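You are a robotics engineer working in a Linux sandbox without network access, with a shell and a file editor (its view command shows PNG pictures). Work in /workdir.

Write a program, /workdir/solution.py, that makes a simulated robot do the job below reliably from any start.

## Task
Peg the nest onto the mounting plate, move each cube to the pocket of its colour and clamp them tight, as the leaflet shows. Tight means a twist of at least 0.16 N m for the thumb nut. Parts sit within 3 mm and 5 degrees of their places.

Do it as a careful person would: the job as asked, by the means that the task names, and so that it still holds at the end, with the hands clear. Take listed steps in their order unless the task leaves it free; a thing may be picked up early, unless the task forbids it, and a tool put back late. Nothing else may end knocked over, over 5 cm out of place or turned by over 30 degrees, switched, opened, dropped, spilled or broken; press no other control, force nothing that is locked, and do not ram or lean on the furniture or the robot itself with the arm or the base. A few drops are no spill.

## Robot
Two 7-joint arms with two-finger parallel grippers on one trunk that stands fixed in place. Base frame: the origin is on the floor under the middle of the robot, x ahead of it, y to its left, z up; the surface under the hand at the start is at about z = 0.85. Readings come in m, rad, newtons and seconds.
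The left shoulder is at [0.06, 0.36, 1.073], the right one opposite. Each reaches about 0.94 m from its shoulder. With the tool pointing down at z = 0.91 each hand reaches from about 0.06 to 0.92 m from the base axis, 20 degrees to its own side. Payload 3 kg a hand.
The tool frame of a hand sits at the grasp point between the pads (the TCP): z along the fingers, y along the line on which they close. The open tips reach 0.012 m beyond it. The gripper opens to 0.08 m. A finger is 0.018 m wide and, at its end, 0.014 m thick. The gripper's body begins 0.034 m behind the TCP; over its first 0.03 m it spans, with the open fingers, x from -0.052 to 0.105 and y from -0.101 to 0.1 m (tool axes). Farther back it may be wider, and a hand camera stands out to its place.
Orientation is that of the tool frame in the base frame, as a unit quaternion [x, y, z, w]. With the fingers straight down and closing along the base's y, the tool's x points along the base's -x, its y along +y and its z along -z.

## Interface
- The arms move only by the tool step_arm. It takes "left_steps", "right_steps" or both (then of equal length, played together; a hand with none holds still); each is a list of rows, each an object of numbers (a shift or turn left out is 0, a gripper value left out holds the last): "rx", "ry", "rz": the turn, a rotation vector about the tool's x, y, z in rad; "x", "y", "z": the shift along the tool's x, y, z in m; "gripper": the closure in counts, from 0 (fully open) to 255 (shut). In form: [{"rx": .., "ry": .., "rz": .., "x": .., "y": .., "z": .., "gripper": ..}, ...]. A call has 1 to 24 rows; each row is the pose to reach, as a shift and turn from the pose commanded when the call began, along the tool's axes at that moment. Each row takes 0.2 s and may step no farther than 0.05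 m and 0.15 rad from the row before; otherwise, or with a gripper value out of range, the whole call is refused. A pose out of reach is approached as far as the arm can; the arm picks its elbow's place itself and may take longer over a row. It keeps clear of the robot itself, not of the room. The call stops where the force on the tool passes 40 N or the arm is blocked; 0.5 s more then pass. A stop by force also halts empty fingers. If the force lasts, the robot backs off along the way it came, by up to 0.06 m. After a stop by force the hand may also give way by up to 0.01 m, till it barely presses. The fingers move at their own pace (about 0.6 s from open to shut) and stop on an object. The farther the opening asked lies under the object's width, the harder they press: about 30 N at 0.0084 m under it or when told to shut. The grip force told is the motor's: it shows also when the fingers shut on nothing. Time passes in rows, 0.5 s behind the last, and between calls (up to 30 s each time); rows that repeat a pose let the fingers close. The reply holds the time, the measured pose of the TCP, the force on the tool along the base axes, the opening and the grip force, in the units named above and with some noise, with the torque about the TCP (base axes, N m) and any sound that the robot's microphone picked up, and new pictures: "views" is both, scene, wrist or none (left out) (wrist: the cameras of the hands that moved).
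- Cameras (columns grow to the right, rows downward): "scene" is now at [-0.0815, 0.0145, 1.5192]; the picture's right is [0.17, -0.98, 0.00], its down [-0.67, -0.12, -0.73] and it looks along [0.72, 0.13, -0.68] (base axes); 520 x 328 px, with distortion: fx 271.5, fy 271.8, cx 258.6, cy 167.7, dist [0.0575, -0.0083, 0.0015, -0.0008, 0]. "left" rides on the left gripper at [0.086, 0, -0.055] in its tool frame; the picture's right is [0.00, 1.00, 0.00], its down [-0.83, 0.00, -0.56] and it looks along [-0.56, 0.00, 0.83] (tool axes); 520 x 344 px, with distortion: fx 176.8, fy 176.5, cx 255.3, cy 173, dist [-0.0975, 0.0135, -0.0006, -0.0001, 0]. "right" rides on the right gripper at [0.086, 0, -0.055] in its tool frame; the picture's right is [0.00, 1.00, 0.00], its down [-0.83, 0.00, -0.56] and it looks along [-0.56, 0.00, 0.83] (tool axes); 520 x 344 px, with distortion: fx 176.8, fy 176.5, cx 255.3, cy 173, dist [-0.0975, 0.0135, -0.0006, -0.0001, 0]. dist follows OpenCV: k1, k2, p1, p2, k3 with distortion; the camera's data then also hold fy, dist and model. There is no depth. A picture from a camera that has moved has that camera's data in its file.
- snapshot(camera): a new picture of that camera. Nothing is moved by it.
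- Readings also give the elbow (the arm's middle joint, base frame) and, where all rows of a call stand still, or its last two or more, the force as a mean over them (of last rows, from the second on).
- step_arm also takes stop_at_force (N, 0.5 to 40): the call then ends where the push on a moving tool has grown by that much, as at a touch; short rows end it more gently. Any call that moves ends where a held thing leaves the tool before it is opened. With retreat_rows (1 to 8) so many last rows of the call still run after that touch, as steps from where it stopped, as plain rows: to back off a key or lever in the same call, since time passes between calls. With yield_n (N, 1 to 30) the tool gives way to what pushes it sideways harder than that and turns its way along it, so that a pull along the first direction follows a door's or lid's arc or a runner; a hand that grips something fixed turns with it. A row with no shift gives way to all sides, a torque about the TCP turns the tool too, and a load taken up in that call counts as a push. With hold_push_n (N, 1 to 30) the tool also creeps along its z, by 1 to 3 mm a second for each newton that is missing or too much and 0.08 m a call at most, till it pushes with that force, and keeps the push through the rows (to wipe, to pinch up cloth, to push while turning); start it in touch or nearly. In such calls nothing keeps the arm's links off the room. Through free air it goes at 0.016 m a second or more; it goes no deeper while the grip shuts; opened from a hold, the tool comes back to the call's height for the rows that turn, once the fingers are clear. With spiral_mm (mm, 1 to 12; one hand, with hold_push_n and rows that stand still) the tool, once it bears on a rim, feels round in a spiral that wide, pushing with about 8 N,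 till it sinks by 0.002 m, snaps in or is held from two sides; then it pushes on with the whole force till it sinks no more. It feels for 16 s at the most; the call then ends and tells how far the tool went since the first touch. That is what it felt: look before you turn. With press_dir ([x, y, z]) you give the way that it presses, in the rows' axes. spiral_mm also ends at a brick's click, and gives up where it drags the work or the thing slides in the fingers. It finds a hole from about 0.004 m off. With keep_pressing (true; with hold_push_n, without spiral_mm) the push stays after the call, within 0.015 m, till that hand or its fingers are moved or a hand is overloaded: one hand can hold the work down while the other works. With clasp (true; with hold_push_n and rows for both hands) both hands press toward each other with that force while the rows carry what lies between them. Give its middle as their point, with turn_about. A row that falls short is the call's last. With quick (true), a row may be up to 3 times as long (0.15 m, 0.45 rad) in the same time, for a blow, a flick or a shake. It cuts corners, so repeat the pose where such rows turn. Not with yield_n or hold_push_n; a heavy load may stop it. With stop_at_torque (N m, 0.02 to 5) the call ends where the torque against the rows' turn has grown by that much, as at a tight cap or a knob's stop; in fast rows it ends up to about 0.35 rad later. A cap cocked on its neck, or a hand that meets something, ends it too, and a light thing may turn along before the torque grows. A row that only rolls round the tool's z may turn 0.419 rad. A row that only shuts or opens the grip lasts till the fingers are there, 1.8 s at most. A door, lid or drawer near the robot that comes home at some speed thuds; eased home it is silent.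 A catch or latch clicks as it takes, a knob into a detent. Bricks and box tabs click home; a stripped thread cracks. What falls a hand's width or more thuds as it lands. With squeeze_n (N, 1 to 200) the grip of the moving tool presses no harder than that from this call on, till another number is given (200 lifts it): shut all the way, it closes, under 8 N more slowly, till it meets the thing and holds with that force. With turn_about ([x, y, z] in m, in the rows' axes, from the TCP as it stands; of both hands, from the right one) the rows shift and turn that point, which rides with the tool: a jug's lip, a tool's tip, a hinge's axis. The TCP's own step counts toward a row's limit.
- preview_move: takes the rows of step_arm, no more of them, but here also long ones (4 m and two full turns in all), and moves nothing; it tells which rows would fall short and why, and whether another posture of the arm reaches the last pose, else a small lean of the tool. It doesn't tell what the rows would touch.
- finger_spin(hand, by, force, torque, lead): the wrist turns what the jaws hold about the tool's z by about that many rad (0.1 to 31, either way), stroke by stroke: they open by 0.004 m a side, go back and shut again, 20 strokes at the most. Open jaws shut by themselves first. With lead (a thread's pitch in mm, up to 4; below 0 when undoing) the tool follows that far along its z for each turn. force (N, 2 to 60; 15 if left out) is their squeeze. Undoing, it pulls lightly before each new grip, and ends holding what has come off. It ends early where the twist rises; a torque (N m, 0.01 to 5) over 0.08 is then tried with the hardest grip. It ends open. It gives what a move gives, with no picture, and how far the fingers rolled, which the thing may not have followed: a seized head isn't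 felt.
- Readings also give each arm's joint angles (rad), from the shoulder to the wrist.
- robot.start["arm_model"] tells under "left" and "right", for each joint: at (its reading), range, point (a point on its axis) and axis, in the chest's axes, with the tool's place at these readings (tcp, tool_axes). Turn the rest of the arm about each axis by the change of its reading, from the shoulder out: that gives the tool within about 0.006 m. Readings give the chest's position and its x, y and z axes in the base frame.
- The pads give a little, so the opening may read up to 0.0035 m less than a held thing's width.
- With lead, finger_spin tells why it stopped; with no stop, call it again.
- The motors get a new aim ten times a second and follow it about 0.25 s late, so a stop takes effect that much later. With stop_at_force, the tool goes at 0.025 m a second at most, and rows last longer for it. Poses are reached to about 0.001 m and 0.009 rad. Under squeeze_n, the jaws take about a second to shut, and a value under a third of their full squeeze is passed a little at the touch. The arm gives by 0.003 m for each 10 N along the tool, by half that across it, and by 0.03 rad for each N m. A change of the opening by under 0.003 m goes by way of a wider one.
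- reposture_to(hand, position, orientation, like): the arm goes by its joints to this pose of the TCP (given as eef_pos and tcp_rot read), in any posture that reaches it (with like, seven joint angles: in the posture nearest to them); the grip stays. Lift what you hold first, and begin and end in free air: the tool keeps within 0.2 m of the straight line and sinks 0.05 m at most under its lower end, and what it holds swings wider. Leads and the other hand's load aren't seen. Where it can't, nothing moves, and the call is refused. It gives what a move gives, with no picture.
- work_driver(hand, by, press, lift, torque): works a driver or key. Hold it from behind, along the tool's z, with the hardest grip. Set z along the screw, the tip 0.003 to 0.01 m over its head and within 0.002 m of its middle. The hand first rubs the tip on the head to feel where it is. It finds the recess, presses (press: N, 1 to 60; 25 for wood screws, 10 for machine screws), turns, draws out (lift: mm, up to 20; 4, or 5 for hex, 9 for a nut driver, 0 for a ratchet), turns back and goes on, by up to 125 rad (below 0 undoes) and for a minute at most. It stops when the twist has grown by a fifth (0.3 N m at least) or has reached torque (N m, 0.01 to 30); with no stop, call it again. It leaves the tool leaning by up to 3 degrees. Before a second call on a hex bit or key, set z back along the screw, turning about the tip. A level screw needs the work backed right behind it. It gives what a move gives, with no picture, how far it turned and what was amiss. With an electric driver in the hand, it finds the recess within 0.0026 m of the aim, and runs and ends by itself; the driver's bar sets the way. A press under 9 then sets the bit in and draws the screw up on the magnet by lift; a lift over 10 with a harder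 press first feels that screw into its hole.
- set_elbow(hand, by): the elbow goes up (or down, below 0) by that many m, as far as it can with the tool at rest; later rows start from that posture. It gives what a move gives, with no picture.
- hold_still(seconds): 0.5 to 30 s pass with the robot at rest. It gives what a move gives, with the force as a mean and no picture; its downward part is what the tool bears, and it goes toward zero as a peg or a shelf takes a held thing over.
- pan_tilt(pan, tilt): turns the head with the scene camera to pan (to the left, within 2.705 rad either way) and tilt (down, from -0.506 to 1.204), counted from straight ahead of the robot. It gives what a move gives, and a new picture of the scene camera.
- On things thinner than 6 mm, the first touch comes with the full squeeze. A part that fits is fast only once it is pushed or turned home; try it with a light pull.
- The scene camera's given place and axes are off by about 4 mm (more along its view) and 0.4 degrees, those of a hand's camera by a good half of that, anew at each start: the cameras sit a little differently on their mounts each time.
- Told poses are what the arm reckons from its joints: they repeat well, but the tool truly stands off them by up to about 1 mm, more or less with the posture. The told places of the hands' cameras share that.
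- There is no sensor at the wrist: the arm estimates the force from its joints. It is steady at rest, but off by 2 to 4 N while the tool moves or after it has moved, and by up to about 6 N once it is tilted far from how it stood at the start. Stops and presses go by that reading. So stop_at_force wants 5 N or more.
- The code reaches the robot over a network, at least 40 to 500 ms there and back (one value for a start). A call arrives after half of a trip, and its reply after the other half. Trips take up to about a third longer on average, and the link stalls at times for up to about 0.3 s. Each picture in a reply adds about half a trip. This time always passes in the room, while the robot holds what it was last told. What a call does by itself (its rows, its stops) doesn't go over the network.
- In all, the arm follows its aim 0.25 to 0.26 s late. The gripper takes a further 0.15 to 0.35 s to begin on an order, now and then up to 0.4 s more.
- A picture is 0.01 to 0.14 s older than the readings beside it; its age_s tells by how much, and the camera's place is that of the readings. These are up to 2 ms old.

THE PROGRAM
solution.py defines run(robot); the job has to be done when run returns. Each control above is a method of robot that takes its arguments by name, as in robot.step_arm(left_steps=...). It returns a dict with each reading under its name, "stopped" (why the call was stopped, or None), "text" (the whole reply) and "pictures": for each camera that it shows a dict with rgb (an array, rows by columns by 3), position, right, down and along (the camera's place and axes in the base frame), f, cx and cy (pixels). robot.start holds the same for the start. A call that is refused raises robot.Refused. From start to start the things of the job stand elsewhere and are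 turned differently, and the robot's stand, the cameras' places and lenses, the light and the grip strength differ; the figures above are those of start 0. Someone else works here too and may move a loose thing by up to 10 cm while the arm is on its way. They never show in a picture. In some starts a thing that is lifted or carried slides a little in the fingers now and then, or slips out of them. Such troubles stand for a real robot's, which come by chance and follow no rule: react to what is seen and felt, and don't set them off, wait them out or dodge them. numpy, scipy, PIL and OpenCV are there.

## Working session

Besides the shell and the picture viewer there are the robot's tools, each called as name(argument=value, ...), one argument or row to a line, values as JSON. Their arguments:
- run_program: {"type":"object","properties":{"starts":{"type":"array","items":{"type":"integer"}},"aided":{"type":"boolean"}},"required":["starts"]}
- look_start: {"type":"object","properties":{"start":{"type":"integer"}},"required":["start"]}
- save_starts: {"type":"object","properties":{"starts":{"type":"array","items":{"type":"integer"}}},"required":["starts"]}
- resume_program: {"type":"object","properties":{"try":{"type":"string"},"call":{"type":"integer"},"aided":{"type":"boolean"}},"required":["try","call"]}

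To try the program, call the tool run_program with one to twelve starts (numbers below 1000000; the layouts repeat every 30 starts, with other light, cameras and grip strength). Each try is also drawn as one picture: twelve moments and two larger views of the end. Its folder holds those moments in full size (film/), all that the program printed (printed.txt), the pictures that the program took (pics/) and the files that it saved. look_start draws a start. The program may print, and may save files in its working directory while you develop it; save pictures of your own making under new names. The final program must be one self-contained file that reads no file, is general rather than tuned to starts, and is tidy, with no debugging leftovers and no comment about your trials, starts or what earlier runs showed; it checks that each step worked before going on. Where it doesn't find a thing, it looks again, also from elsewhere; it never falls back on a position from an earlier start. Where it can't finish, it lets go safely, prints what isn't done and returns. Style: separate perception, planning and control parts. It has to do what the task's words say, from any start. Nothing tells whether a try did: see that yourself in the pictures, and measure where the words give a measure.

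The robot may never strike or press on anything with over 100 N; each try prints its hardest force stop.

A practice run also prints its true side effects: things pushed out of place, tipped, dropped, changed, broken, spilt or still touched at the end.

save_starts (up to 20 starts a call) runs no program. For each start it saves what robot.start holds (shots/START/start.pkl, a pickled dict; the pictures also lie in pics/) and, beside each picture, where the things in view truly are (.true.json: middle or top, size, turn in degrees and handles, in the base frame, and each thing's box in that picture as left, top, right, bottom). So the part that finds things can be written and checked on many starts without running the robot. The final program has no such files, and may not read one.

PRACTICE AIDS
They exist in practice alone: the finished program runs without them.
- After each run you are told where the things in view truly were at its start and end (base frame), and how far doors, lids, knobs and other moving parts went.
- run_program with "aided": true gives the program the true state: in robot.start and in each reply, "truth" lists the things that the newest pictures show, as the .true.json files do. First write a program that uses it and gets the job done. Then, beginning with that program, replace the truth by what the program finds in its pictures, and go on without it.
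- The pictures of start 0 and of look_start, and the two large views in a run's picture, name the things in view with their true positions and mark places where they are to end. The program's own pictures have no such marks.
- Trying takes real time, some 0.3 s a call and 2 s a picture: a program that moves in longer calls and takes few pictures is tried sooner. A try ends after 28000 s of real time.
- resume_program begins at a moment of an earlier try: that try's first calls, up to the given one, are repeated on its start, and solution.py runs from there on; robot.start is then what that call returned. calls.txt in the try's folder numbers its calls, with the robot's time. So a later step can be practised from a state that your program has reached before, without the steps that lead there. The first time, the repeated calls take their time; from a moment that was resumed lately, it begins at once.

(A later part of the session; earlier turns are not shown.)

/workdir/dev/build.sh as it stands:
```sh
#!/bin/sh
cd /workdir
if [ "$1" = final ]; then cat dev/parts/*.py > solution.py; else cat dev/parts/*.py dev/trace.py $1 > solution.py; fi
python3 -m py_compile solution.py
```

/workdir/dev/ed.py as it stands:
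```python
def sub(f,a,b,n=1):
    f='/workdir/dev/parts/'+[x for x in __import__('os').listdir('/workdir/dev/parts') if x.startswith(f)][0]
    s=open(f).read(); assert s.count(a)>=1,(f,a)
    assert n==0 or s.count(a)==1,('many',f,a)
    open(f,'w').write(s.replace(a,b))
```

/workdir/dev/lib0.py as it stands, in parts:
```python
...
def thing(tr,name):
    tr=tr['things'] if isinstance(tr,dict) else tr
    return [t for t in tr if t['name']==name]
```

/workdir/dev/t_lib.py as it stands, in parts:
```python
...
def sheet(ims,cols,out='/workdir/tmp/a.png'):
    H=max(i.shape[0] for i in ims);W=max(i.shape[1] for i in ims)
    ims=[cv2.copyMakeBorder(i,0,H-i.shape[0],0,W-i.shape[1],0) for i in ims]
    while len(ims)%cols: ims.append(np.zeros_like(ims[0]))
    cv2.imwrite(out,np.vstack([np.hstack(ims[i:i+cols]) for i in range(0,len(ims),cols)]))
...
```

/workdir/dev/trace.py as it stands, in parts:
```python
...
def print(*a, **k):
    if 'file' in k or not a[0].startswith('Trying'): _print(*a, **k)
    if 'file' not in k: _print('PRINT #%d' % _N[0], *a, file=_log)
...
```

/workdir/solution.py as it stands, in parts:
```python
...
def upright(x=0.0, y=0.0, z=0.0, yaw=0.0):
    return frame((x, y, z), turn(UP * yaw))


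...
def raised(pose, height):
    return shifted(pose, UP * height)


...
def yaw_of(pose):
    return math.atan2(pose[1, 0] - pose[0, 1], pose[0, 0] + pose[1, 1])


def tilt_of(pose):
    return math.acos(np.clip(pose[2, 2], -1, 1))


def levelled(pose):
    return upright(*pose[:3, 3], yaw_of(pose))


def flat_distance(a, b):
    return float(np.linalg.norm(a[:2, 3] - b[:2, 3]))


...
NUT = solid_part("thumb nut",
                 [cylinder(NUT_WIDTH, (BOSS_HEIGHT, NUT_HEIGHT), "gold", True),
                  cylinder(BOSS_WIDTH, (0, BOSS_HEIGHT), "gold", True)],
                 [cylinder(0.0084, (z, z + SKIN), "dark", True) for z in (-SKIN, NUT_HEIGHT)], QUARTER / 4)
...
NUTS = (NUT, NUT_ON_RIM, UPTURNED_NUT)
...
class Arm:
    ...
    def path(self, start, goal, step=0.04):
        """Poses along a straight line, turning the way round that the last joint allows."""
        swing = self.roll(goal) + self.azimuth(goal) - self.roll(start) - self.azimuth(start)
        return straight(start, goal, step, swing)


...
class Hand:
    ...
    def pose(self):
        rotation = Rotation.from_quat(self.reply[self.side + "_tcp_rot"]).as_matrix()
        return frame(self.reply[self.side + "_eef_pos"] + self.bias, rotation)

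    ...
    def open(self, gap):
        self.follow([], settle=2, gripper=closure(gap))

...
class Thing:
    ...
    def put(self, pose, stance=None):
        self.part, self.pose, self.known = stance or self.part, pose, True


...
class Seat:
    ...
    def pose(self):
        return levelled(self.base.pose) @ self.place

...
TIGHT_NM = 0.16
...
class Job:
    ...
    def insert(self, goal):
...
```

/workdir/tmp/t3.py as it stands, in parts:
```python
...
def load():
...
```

```bash
cd /workdir; python3 - <<'E'
import sys; sys.path.insert(0,'dev')
from ed import sub
sub('75','''    hemmed_in: bool = False     # whether no grasp was found for it as it lies
''','''    hemmed_in: bool = False     # whether no grasp was found for it as it lies
    threaded: bool = False      # whether a twist has shown it to be on the stud, which leaves only its height open
''')
sub('75','''        flat = tilt_of(match.pose) < (0.2 if match.part in NUTS else 0.03)
        thing.put(levelled(match.pose) if flat else match.pose, match.part)
''','''        if thing.threaded and flat_distance(match.pose, self.nest.pose) < 0.01:
            thing.put(upright(*self.nest.pose[:2, 3], match.pose[2, 3], yaw_of(thing.pose)), NUT)
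        else:
            flat = tilt_of(match.pose) < (0.2 if match.part in NUTS else 0.03)
            thing.put(levelled(match.pose) if flat else match.pose, match.part)
''')
sub('80','''        nut.put(raised(nut.pose, home - nut.pose[2, 3]))
        return twist
''','''        nut.put(raised(nut.pose, home - nut.pose[2, 3]))
        nut.threaded = twist > TIGHT_NM
        return twist
''')
import json,numpy as np,math
p=json.load(open('runs/045_start214/pics/232_left.json'))
z=np.array(p['along'])*0.8283-np.array(p['down'])*0.5603; print('tool lean in 232:',math.degrees(math.acos(-z[2]/np.linalg.norm(z))))
E
sh dev/build.sh final; awk 'length>120' solution.py; rm -rf tmp/parts_v8; cp -r dev/parts tmp/parts_v8; cp solution.py tmp/final_v8.py; wc -l solution.py
```

```text
tool lean in 232: 17.82828278647424
1904 solution.py
```

run_program(
  starts=[216,217,218,219,220,221,222,223,224,225,244,262],
)

```text
start 216: the program ran to its end; ended at 604 s after 213 calls; force stops 0; side effects: none; picture: runs/046_start216/film.png
truly, at the start (base frame, m): cube nest middle [0.609, 0.235, 0.906], turned -158.0 degrees; blue cube middle [0.793, -0.258, 0.875], turned 154.0 degrees; white cube middle [0.97, -0.251, 0.875], turned 156.0 degrees; red cube middle [0.635, -0.225, 0.875], turned -156.0 degrees; blue cube middle [0.528, -0.38, 0.875], turned 15.0 degrees; cross clamp middle [0.656, 0.477, 0.864], turned -47.0 degrees; thumb nut middle [0.81, 0.391, 0.858], turned 123.0 degrees; nest kit tray middle [0.66, 0.36, 0.857], turned -90.0 degrees; cube fixture leaflet middle [0.92, 0.14, 0.983], turned -90.0 degrees
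truly, at the end (base frame, m): cube nest middle [0.615, 0.049, 0.907], turned -90.0 degrees; blue cube middle [0.649, 0.084, 0.896], turned 180.0 degrees; white cube middle [0.579, 0.015, 0.896], turned 180.0 degrees; red cube middle [0.649, 0.013, 0.896], turned -90.0 degrees; blue cube middle [0.58, 0.084, 0.896], turned 89.0 degrees; cross clamp middle [0.614, 0.049, 0.931], turned -45.0 degrees; thumb nut middle [0.615, 0.049, 0.949], turned 80.0 degrees; nest kit tray middle [0.66, 0.36, 0.857], turned -90.0 degrees
truly, parts that move: feeder power switch turns from -12 (shut) to 12 (open) degrees: -12 at the start, -12 to -12 on the way, -12 at the end; emergency stop button slides from 0 (shut) to 5 (open) mm: 0 at the start, 0 to 0 on the way, 0 at the end
The thumb nut bears a twist of 0.54 N m and stands 0.7 mm over the clamp, which is 0.4 degrees askew.
The fixture is built and clamped tight.

start 217: the program ran to its end; ended at 722 s after 236 calls; force stops 0; side effects: none; picture: runs/046_start217/film.png
truly, at the start (base frame, m): cube nest middle [0.541, -0.006, 0.906], turned -72.0 degrees; blue cube middle [0.809, -0.399, 0.875], turned 23.0 degrees; white cube middle [0.944, -0.352, 0.875], turned -77.0 degrees; red cube middle [0.564, -0.484, 0.875], turned -145.0 degrees; blue cube middle [0.837, -0.314, 0.875], turned 84.0 degrees; cross clamp middle [0.607, 0.379, 0.86], turned -43.0 degrees; thumb nut middle [0.526, 0.193, 0.858], turned -130.0 degrees; nest kit tray middle [0.66, 0.16, 0.857], turned -90.0 degrees; feeder power switch middle [0.97, 0.209, 0.964], turned to -12.0 degrees (shut -12.0, open 12.0); cube fixture leaflet middle [0.92, -0.06, 0.983], turned -90.0 degrees
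truly, at the end (base frame, m): cube nest middle [0.615, -0.151, 0.907], turned -90.0 degrees; blue cube middle [0.65, -0.117, 0.896], turned 90.0 degrees; white cube middle [0.58, -0.186, 0.896], turned 0.0 degrees; red cube middle [0.65, -0.186, 0.896], turned -91.0 degrees; blue cube middle [0.58, -0.116, 0.896], turned 90.0 degrees; cross clamp middle [0.615, -0.151, 0.931], turned -45.0 degrees; thumb nut middle [0.615, -0.151, 0.949], turned 158.0 degrees
truly, parts that move: feeder power switch turns from -12 (shut) to 12 (open) degrees: -12 at the start, -12 to -12 on the way, -12 at the end; emergency stop button slides from 0 (shut) to 5 (open) mm: 0 at the start, 0 to 0 on the way, 0 at the end
Trying again: the red cube does not go in
The thumb nut bears a twist of 0.77 N m and stands 0.4 mm over the clamp, which is 0.1 degrees askew.
The fixture is built and clamped tight.

start 218: the program ran to its end; ended at 651 s after 199 calls; force stops 0; side effects: none; picture: runs/046_start218/film.png
truly, at the start (base frame, m): cube nest middle [0.567, 0.13, 0.905], turned 162.0 degrees; blue cube middle [0.759, -0.268, 0.875], turned 129.0 degrees; white cube middle [0.523, -0.466, 0.875], turned 126.0 degrees; red cube middle [0.555, -0.237, 0.875], turned 148.0 degrees; blue cube middle [0.77, -0.484, 0.875], turned -53.0 degrees; cross clamp middle [0.675, 0.315, 0.864], turned -48.0 degrees; thumb nut middle [0.515, 0.258, 0.858], turned -74.0 degrees; nest kit tray middle [0.66, 0.26, 0.857], turned -90.0 degrees
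truly, at the end (base frame, m): cube nest middle [0.615, -0.051, 0.907], turned -90.0 degrees; blue cube middle [0.58, -0.016, 0.896], turned 180.0 degrees; white cube middle [0.58, -0.085, 0.896], turned 180.0 degrees; red cube middle [0.65, -0.086, 0.896], turned 179.0 degrees; blue cube middle [0.65, -0.016, 0.896], turned 0.0 degrees; cross clamp middle [0.615, -0.051, 0.931], turned -46.0 degrees; thumb nut middle [0.615, -0.051, 0.949], turned -113.0 degrees; nest kit tray middle [0.66, 0.26, 0.857], turned -90.0 degrees
truly, parts that move: feeder power switch turns from -12 (shut) to 12 (open) degrees: -12 at the start, -12 to -12 on the way, -12 at the end
The thumb nut bears a twist of 0.53 N m and stands -0.3 mm over the clamp, which is 0.5 degrees askew.
The fixture is built and clamped tight.

start 219: the program ran to its end; ended at 554 s after 198 calls; force stops 0; side effects: none; picture: runs/046_start219/film.png
truly, at the start (base frame, m): cube nest middle [0.725, 0.167, 0.906], turned 18.0 degrees; blue cube middle [0.641, -0.275, 0.875], turned 154.0 degrees; white cube middle [0.756, -0.352, 0.875], turned -132.0 degrees; red cube middle [0.789, -0.174, 0.875], turned 100.0 degrees; blue cube middle [0.547, -0.346, 0.875], turned -109.0 degrees; cross clamp middle [0.675, 0.365, 0.864], turned -48.0 degrees; thumb nut middle [0.541, 0.223, 0.858], turned -58.0 degrees; nest kit tray middle [0.66, 0.31, 0.857], turned -90.0 degrees; cube fixture leaflet middle [0.92, 0.09, 0.983], turned -90.0 degrees
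truly, at the end (base frame, m): cube nest middle [0.615, -0.001, 0.907], turned -90.0 degrees; blue cube middle [0.65, 0.033, 0.896], turned 179.0 degrees; white cube middle [0.58, -0.035, 0.896], turned -90.0 degrees; red cube middle [0.65, -0.036, 0.896], turned 179.0 degrees; blue cube middle [0.58, 0.034, 0.896], turned -90.0 degrees; cross clamp middle [0.615, -0.001, 0.931], turned -46.0 degrees; thumb nut middle [0.615, -0.001, 0.949], turned -107.0 degrees; nest kit tray middle [0.66, 0.31, 0.857], turned -90.0 degrees
truly, parts that move: feeder power switch turns from -12 (shut) to 12 (open) degrees: -12 at the start, -12 to -12 on the way, -12 at the end; hopper lid turns from 0 (shut) to 110 (open) degrees: -0 at the start, -0 to -0 on the way, -0 at the end
The thumb nut bears a twist of 0.51 N m and stands 0.1 mm over the clamp, which is 1.0 degrees askew.
The fixture is built and clamped tight.

start 220: the program ran to its end; ended at 608 s after 210 calls; force stops 0; side effects: none; picture: runs/046_start220/film.png
truly, at the start (base frame, m): cube nest middle [0.659, 0.239, 0.905], turned -90.0 degrees; blue cube middle [0.77, -0.177, 0.875], turned 95.0 degrees; white cube middle [0.52, -0.319, 0.875], turned 102.0 degrees; red cube middle [0.884, -0.19, 0.875], turned 173.0 degrees; blue cube middle [0.555, -0.136, 0.875], turned -116.0 degrees; cross clamp middle [0.673, 0.381, 0.864], turned -48.0 degrees; thumb nut middle [0.536, 0.398, 0.858], turned -42.0 degrees; nest kit tray middle [0.659, 0.326, 0.857], turned -90.0 degrees; cube fixture leaflet middle [0.92, 0.09, 0.983], turned -90.0 degrees
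truly, at the end (base frame, m): cube nest middle [0.615, -0.002, 0.907], turned -90.0 degrees; blue cube middle [0.58, 0.034, 0.896], turned 89.0 degrees; white cube middle [0.579, -0.036, 0.896], turned 179.0 degrees; red cube middle [0.649, -0.036, 0.896], turned 179.0 degrees; blue cube middle [0.65, 0.033, 0.896], turned -91.0 degrees; cross clamp middle [0.615, -0.001, 0.931], turned -46.0 degrees; thumb nut middle [0.615, -0.002, 0.949], turned -55.0 degrees; nest kit tray middle [0.659, 0.326, 0.857], turned -90.0 degrees
truly, parts that move: feeder power switch turns from -12 (shut) to 12 (open) degrees: -12 at the start, -12 to -12 on the way, -12 at the end
Trying again: the thumb nut is not where it was
The thumb nut bears a twist of 0.44 N m and stands 0.0 mm over the clamp, which is 0.8 degrees askew.
The fixture is built and clamped tight.

start 221: the program ran to its end; ended at 2107 s after 676 calls; force stops 0; side effects: none; picture: runs/046_start221/film.png
truly, at the start (base frame, m): cube nest middle [0.71, 0.123, 0.905], turned -90.0 degrees; blue cube middle [0.927, -0.378, 0.875], turned 165.0 degrees; white cube middle [0.665, -0.346, 0.875], turned 30.0 degrees; red cube middle [0.806, -0.232, 0.875], turned 108.0 degrees; blue cube middle [0.629, -0.557, 0.875], turned -25.0 degrees; cross clamp middle [0.734, 0.288, 0.864], turned -42.0 degrees; thumb nut middle [0.559, 0.238, 0.858], turned 174.0 degrees; nest kit tray middle [0.71, 0.21, 0.857], turned -90.0 degrees
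truly, at the end (base frame, m): cube nest middle [0.45, 0.483, 0.901], turned -44.0 degrees; blue cube middle [0.401, 0.483, 0.89], turned -45.0 degrees; white cube middle [0.45, 0.434, 0.89], turned 136.0 degrees; red cube middle [0.5, 0.484, 0.89], turned -134.0 degrees; blue cube middle [0.45, 0.533, 0.89], turned 46.0 degrees; cross clamp middle [0.449, 0.484, 0.925], turned 0.0 degrees; thumb nut middle [0.559, 0.238, 0.858], turned 174.0 degrees
truly, parts that move: feeder power switch turns from -12 (shut) to 12 (open) degrees: -12 at the start, -12 to -12 on the way, -12 at the end; hopper lid turns from 0 (shut) to 110 (open) degrees: -0 at the start, -0 to -0 on the way, -0 at the end
Trying again: the cross clamp has slipped out of the fingers
Trying again: the cross clamp is not to be seen
Trying again: the cross clamp is not to be seen
Trying again: the cross clamp is not to be seen
Trying again: the cross clamp is not to be seen
Trying again: the cross clamp is not to be seen
Trying again: the cross clamp is not to be seen
Trying again: the cross clamp is not to be seen
Trying again: the cross clamp is not to be seen
Trying again: the cross clamp is not to be seen
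Trying again: the cross clamp is not to be seen
Giving up: the cross clamp is not to be seen
Not done: the cross clamp is not in place; the thumb nut is not in place; the thumb nut is not tight.

start 222: the program ran to its end; ended at 644 s after 220 calls; force stops 0; side effects: none; picture: runs/046_start222/film.png
truly, at the start (base frame, m): cube nest middle [0.66, 0.173, 0.905], turned -90.0 degrees; blue cube middle [0.692, -0.303, 0.875], turned 90.0 degrees; white cube middle [0.961, -0.436, 0.875], turned 81.0 degrees; red cube middle [0.776, -0.501, 0.875], turned -70.0 degrees; blue cube middle [0.84, -0.222, 0.875], turned 4.0 degrees; cross clamp middle [0.675, 0.315, 0.864], turned -48.0 degrees; thumb nut middle [0.544, 0.165, 0.858], turned 55.0 degrees; nest kit tray middle [0.66, 0.26, 0.857], turned -90.0 degrees; cube fixture leaflet middle [0.92, 0.04, 0.983], turned -90.0 degrees; feeder power switch middle [0.971, 0.308, 0.964], turned to -12.0 degrees (shut -12.0, open 12.0)
truly, at the end (base frame, m): cube nest middle [0.615, -0.052, 0.907], turned -90.0 degrees; blue cube middle [0.65, -0.017, 0.896], turned 90.0 degrees; white cube middle [0.579, -0.086, 0.896], turned 90.0 degrees; red cube middle [0.649, -0.087, 0.896], turned 0.0 degrees; blue cube middle [0.58, -0.016, 0.896], turned -1.0 degrees; cross clamp middle [0.615, -0.051, 0.931], turned -46.0 degrees; thumb nut middle [0.615, -0.052, 0.949], turned -22.0 degrees; nest kit tray middle [0.66, 0.26, 0.857], turned -90.0 degrees
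truly, parts that move: feeder power switch turns from -12 (shut) to 12 (open) degrees: -12 at the start, -12 to -12 on the way, -12 at the end; emergency stop button slides from 0 (shut) to 5 (open) mm: 0 at the start, 0 to 0 on the way, 0 at the end
The thumb nut bears a twist of 0.33 N m and stands 1.1 mm over the clamp, which is 0.6 degrees askew.
The fixture is built and clamped tight.

start 223: the program ran to its end; ended at 594 s after 206 calls; force stops 0; side effects: none; picture: runs/046_start223/film.png
truly, at the start (base frame, m): cube nest middle [0.715, 0.225, 0.906], turned -9.0 degrees; blue cube middle [0.776, 0.005, 0.875], turned 2.0 degrees; white cube middle [0.584, -0.132, 0.875], turned 155.0 degrees; red cube middle [0.764, -0.256, 0.875], turned -153.0 degrees; blue cube middle [0.672, -0.405, 0.875], turned -24.0 degrees; cross clamp middle [0.675, 0.415, 0.864], turned -48.0 degrees; thumb nut middle [0.606, 0.556, 0.858], turned -22.0 degrees; nest kit tray middle [0.66, 0.36, 0.857], turned -90.0 degrees
truly, at the end (base frame, m): cube nest middle [0.615, 0.048, 0.907], turned -90.0 degrees; blue cube middle [0.58, 0.084, 0.896], turned 0.0 degrees; white cube middle [0.58, 0.014, 0.896], turned 179.0 degrees; red cube middle [0.65, 0.014, 0.896], turned -91.0 degrees; blue cube middle [0.651, 0.084, 0.896], turned 0.0 degrees; cross clamp middle [0.615, 0.048, 0.931], turned -46.0 degrees; thumb nut middle [0.615, 0.048, 0.949], turned 7.0 degrees; nest kit tray middle [0.66, 0.36, 0.857], turned -90.0 degrees
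truly, parts that move: feeder power switch turns from -12 (shut) to 12 (open) degrees: -12 at the start, -12 to -12 on the way, -12 at the end
The thumb nut bears a twist of 0.49 N m and stands -0.5 mm over the clamp, which is 1.2 degrees askew.
The fixture is built and clamped tight.

start 224: the program ran to its end; ended at 657 s after 227 calls; force stops 0; side effects: none; picture: runs/046_start224/film.png
truly, at the start (base frame, m): cube nest middle [0.788, 0.209, 0.906], turned 67.0 degrees; blue cube middle [0.94, -0.367, 0.875], turned -48.0 degrees; white cube middle [0.749, -0.402, 0.875], turned 134.0 degrees; red cube middle [0.678, -0.259, 0.875], turned 108.0 degrees; blue cube middle [0.829, -0.205, 0.875], turned -5.0 degrees; cross clamp middle [0.775, 0.415, 0.864], turned -48.0 degrees; thumb nut middle [0.657, 0.475, 0.858], turned 160.0 degrees; nest kit tray middle [0.76, 0.36, 0.857], turned -90.0 degrees
truly, at the end (base frame, m): cube nest middle [0.715, 0.049, 0.907], turned -90.0 degrees; blue cube middle [0.68, 0.084, 0.896], turned 0.0 degrees; white cube middle [0.679, 0.014, 0.896], turned 180.0 degrees; red cube middle [0.75, 0.014, 0.896], turned 180.0 degrees; blue cube middle [0.75, 0.083, 0.896], turned 0.0 degrees; cross clamp middle [0.715, 0.049, 0.931], turned -45.0 degrees; thumb nut middle [0.715, 0.049, 0.949], turned 96.0 degrees; nest kit tray middle [0.76, 0.36, 0.857], turned -90.0 degrees
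The thumb nut bears a twist of 0.48 N m and stands 0.2 mm over the clamp, which is 1.0 degrees askew.
The fixture is built and clamped tight.

start 225: the program ran to its end; ended at 786 s after 273 calls; force stops 0; side effects: none; picture: runs/046_start225/film.png
truly, at the start (base frame, m): cube nest middle [0.639, 0.273, 0.906], turned 120.0 degrees; blue cube middle [0.908, -0.237, 0.875], turned 36.0 degrees; white cube middle [0.565, -0.293, 0.875], turned -95.0 degrees; red cube middle [0.823, -0.139, 0.875], turned 100.0 degrees; blue cube middle [0.741, -0.096, 0.875], turned -99.0 degrees; cross clamp middle [0.704, 0.491, 0.864], turned 79.0 degrees; thumb nut middle [0.834, 0.299, 0.858], turned 127.0 degrees; nest kit tray middle [0.71, 0.41, 0.857], turned -90.0 degrees
truly, at the end (base frame, m): cube nest middle [0.665, 0.099, 0.907], turned -90.0 degrees; blue cube middle [0.63, 0.134, 0.896], turned 90.0 degrees; white cube middle [0.629, 0.065, 0.896], turned -90.0 degrees; red cube middle [0.699, 0.063, 0.896], turned 90.0 degrees; blue cube middle [0.7, 0.133, 0.896], turned -90.0 degrees; cross clamp middle [0.664, 0.099, 0.931], turned 44.0 degrees; thumb nut middle [0.665, 0.099, 0.949], turned -107.0 degrees; nest kit tray middle [0.71, 0.41, 0.857], turned -90.0 degrees
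truly, parts that move: feeder power switch turns from -12 (shut) to 12 (open) degrees: -12 at the start, -12 to -12 on the way, -12 at the end
Trying again: the left hand did not arrive (stopped in row 8 (left hand): the held thing left the tool; the commanded pose is now the measured one)
The thumb nut bears a twist of 0.53 N m and stands -0.1 mm over the clamp, which is 0.9 degrees askew.
The fixture is built and clamped tight.

start 244: the program ran to its end; ended at 629 s after 198 calls; force stops 0; side effects: none; picture: runs/046_start244/film.png
truly, at the start (base frame, m): cube nest middle [0.621, 0.237, 0.906], turned 7.0 degrees; blue cube middle [0.73, -0.288, 0.875], turned 16.0 degrees; white cube middle [0.817, -0.197, 0.875], turned -59.0 degrees; red cube middle [0.535, -0.277, 0.875], turned 7.0 degrees; blue cube middle [0.814, -0.38, 0.875], turned -63.0 degrees; cross clamp middle [0.675, 0.415, 0.864], turned -48.0 degrees; thumb nut middle [0.804, 0.386, 0.858], turned 74.0 degrees; nest kit tray middle [0.66, 0.359, 0.857], turned -90.0 degrees
truly, at the end (base frame, m): cube nest middle [0.615, 0.049, 0.907], turned -90.0 degrees; blue cube middle [0.58, 0.085, 0.896], turned 90.0 degrees; white cube middle [0.58, 0.015, 0.896], turned 0.0 degrees; red cube middle [0.65, 0.014, 0.896], turned -1.0 degrees; blue cube middle [0.651, 0.083, 0.896], turned 0.0 degrees; cross clamp middle [0.615, 0.049, 0.931], turned -46.0 degrees; thumb nut middle [0.615, 0.049, 0.949], turned 3.0 degrees; nest kit tray middle [0.66, 0.359, 0.857], turned -90.0 degrees
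truly, parts that move: feeder power switch turns from -12 (shut) to 12 (open) degrees: -12 at the start, -12 to -12 on the way, -12 at the end
The thumb nut bears a twist of 0.44 N m and stands 0.1 mm over the clamp, which is 1.0 degrees askew.
The fixture is built and clamped tight.

start 262: the program ran to its end; ended at 618 s after 228 calls; force stops 0; side effects: none; picture: runs/046_start262/film.png
truly, at the start (base frame, m): cube nest middle [0.71, 0.123, 0.905], turned -90.0 degrees; blue cube middle [0.885, -0.387, 0.875], turned 117.0 degrees; white cube middle [0.771, -0.496, 0.875], turned 85.0 degrees; red cube middle [0.593, -0.452, 0.875], turned -64.0 degrees; blue cube middle [0.881, -0.295, 0.875], turned 72.0 degrees; cross clamp middle [0.731, 0.296, 0.864], turned -32.0 degrees; thumb nut middle [0.676, 0.02, 0.857], turned -17.0 degrees; nest kit tray middle [0.71, 0.21, 0.857], turned -90.0 degrees
truly, at the end (base frame, m): cube nest middle [0.665, -0.102, 0.907], turned -90.0 degrees; blue cube middle [0.7, -0.067, 0.896], turned 179.0 degrees; white cube middle [0.629, -0.136, 0.896], turned 180.0 degrees; red cube middle [0.699, -0.137, 0.896], turned -1.0 degrees; blue cube middle [0.63, -0.066, 0.896], turned 90.0 degrees; cross clamp middle [0.665, -0.101, 0.931], turned -45.0 degrees; thumb nut middle [0.665, -0.102, 0.949], turned 26.0 degrees
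truly, parts that move: feeder power switch turns from -12 (shut) to 12 (open) degrees: -12 at the start, -12 to -12 on the way, -12 at the end
The thumb nut bears a twist of 0.59 N m and stands 0.1 mm over the clamp, which is 0.6 degrees askew.
The fixture is built and clamped tight.
```

View /workdir/runs/046_start221/film.png

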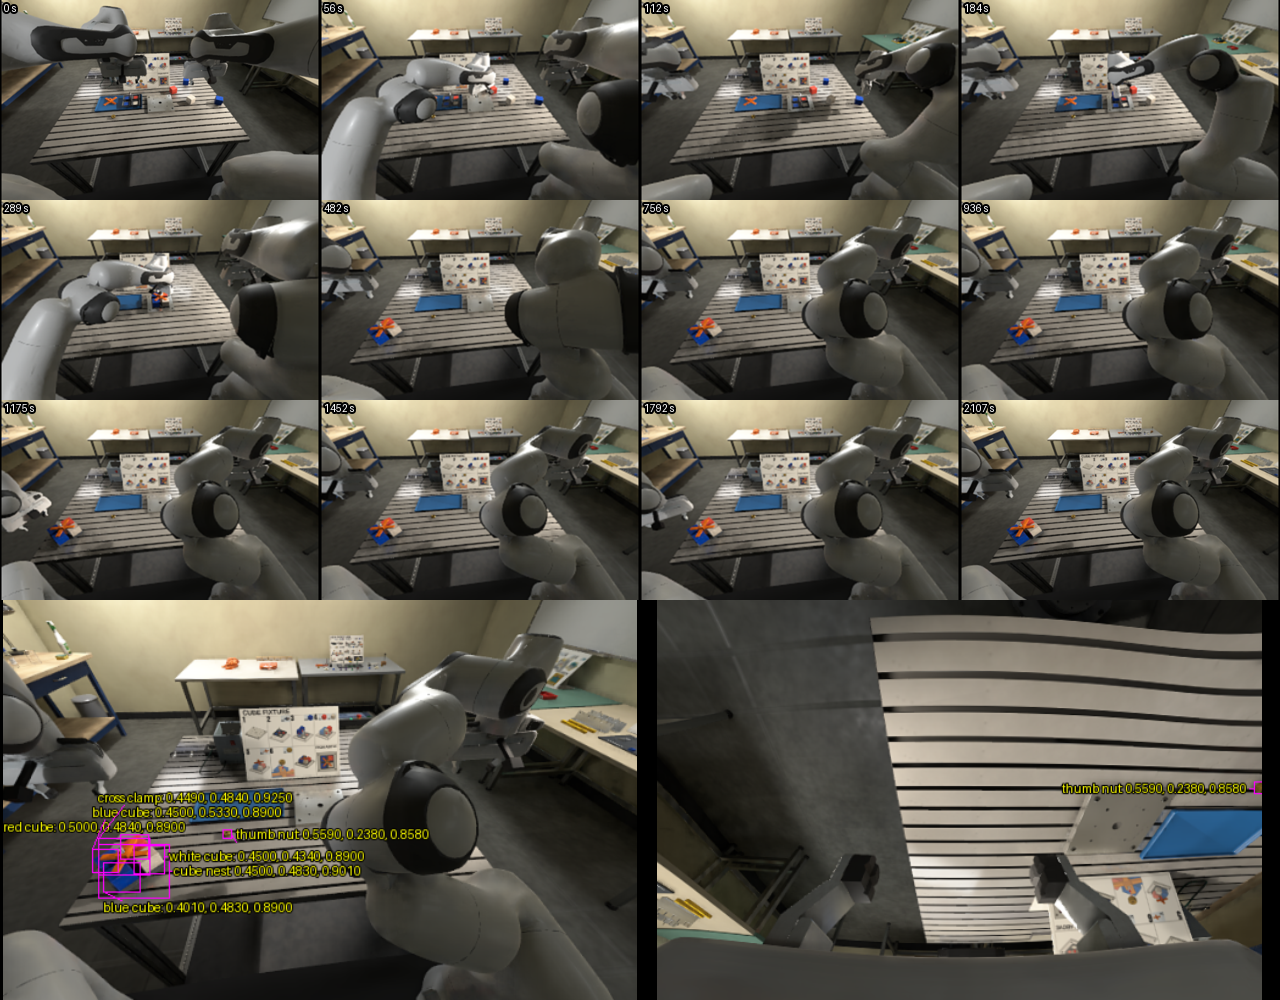

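```bash
cd /workdir; sed -n 128,185p runs/046_start221/calls.txt | cut -c1-200; cat > dev/sheet.py <<'E'
from PIL import Image, ImageDraw
import glob,os,sys
run,a,b=sys.argv[1],int(sys.argv[2]),int(sys.argv[3])
num=lambda f:int(os.path.basename(f).split('_')[0])
fs=[f for f in sorted(glob.glob(f'/workdir/runs/{run}/pics/*.png'),key=num) if a<=num(f)<=b][:16]
o=Image.new('RGB',(1600,265*((len(fs)+3)//4)))
for i,f in enumerate(fs):
    im=Image.open(f).resize((400,265),Image.LANCZOS); ImageDraw.Draw(im).text((4,4),run[-3:]+':'+os.path.basename(f)[:-4],fill=(255,255,0)); o.paste(im,((i%4)*400,(i//4)*265))
o.save('/workdir/tmp/sheet.png')
E
python3 dev/sheet.py 046_start221 155 260
```

```text
128 262.0 s snapshot
129 265.1 s step_arm
130 265.1 s snapshot
131 268.1 s step_arm
132 269.6 s step_arm
133 272.6 s step_arm
134 274.3 s step_arm
135 278.9 s step_arm
136 278.9 s snapshot
137 283.7 s step_arm
138 289.1 s step_arm
139 290.6 s step_arm
140 291.9 s step_arm
141 293.7 s step_arm
142 298.6 s step_arm
143 299.9 s step_arm
144 303.7 s step_arm
145 303.8 s snapshot
146 306.7 s step_arm
147 306.8 s snapshot
148 311.1 s step_arm
149 311.2 s snapshot
150 315.9 s step_arm
151 317.3 s step_arm
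152 317.4 s snapshot
153 327.5 s step_arm
154 327.6 s snapshot
155 331.7 s step_arm
156 331.8 s snapshot
157 343.4 s step_arm
158 343.5 s snapshot
159 351.3 s step_arm
160 351.4 s snapshot
161 359.9 s step_arm
162 365.4 s step_arm
163 368.0 s step_arm
164 368.0 s snapshot
165 377.1 s step_arm
166 378.5 s step_arm
167 378.5 s snapshot
168 382.6 s step_arm
169 386.4 s step_arm
170 386.5 s snapshot
171 396.7 s step_arm
172 396.8 s snapshot
173 404.1 s step_arm
174 404.1 s snapshot
175 412.9 s step_arm
176 415.1 s step_arm
177 415.1 s snapshot
178 423.3 s step_arm
179 427.1 s step_arm
180 427.1 s snapshot
181 431.9 s step_arm
182 434.7 s step_arm
183 434.8 s snapshot
184 438.1 s step_arm
185 440.9 s step_arm
```

View /workdir/tmp/sheet.png

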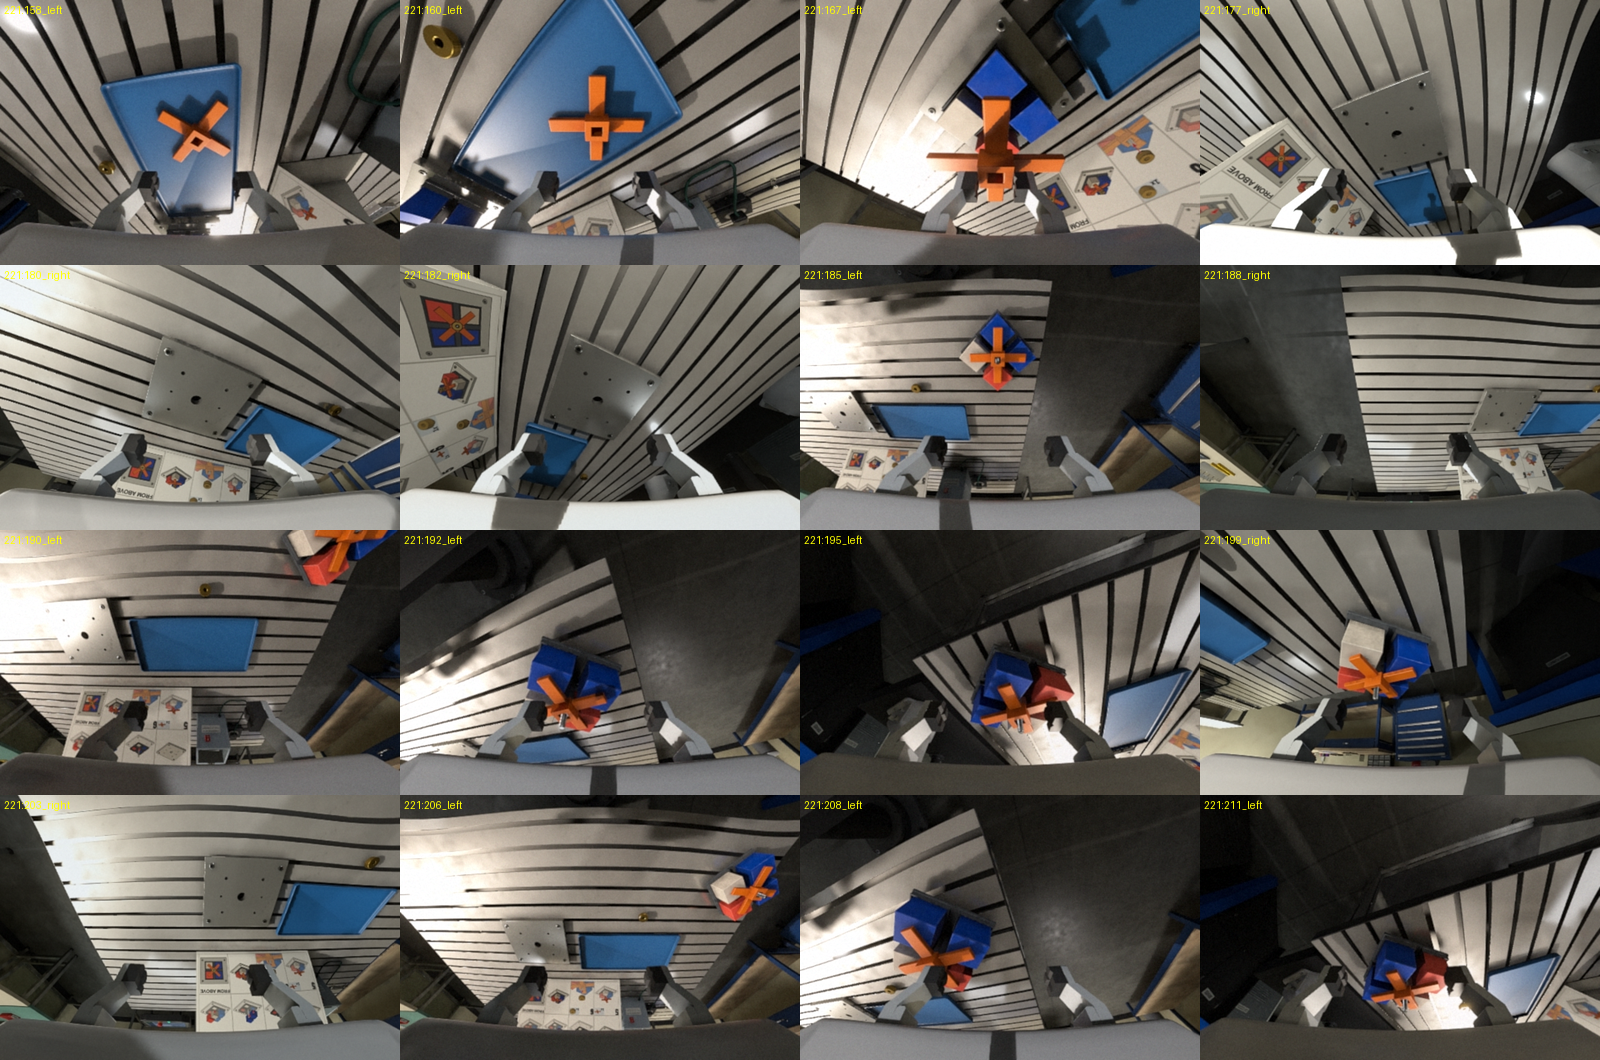

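```bash
cd /workdir; ls runs/046_start221/pics/*.png | xargs -n1 basename | sort -n | head -22 | tr '\n' ' '; cat > solution.py <<'E'
def run(robot):
    def show(tag, r):
        print(tag, r["left_eef_pos"], "gap", r["left_finger_gap"], "F", r["left_force"], r["stopped"])
    show("resumed", robot.start)
    show("wait", robot.step_arm(left_steps=[{"z": 0.0}] * 4))
    r = robot.snapshot(camera="left")
    print([(t["name"], t["centre"], t.get("yaw"), t.get("tilt")) for t in r["truth"] if t["name"] in ("cross clamp", "cube nest")])
E
```

```text
000_left.png 000_right.png 000_scene.png 004_left.png 006_right.png 008_left.png 013_right.png 016_right.png 018_right.png 021_right.png 023_right.png 026_right.png 032_left.png 034_left.png 037_left.png 039_left.png 042_left.png 044_left.png 047_left.png 054_left.png 061_left.png 066_right.png 
```

resume_program(
  try="046_start221",
  call=139,
  aided=true,
)

```text
start 221: the program ran to its end; ended at 292 s after 2 calls; force stops 0; side effects: nest is still touched; picture: runs/047_start221/film.png
truly, at the start (base frame, m): cube nest middle [0.71, 0.123, 0.905], turned -90.0 degrees; blue cube middle [0.927, -0.378, 0.875], turned 165.0 degrees; white cube middle [0.665, -0.346, 0.875], turned 30.0 degrees; red cube middle [0.806, -0.232, 0.875], turned 108.0 degrees; blue cube middle [0.629, -0.557, 0.875], turned -25.0 degrees; cross clamp middle [0.734, 0.288, 0.864], turned -42.0 degrees; thumb nut middle [0.559, 0.238, 0.858], turned 174.0 degrees; nest kit tray middle [0.71, 0.21, 0.857], turned -90.0 degrees
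truly, at the end (base frame, m): cube nest middle [0.665, -0.101, 0.907], turned -90.0 degrees; blue cube middle [0.63, -0.066, 0.896], turned -90.0 degrees; white cube middle [0.631, -0.136, 0.896], turned 90.0 degrees; red cube middle [0.701, -0.136, 0.896], turned 180.0 degrees; blue cube middle [0.701, -0.065, 0.896], turned 0.0 degrees; cross clamp middle [0.665, -0.1, 0.931], turned -45.0 degrees; thumb nut middle [0.559, 0.238, 0.858], turned 174.0 degrees; cube fixture leaflet middle [0.97, -0.01, 0.983], turned -90.0 degrees; nest kit tray middle [0.71, 0.21, 0.857], turned -90.0 degrees
truly, parts that move: feeder power switch turns from -12 (shut) to 12 (open) degrees: -12 at the start, -12 to -12 on the way, -12 at the end; hopper lid turns from 0 (shut) to 110 (open) degrees: -0 at the start, -0 to -0 on the way, -0 at the end
resumed [0.6645, -0.1005, 0.9586] gap 0.007 F [-0.2, -2.2, 1.3] stopped in row 5 (left hand): the force on the tool changed by as much as was asked; the commanded pose now lies on the row's line, as far along as the tool got
wait [0.6645, -0.1005, 0.9586] gap 0.007 F [0.1, -2.4, 0.7] None
[('cube nest', [0.665, -0.101, 0.907], -90.0, 0), ('cross clamp', [0.665, -0.1, 0.931], -45.0, 0)]
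```

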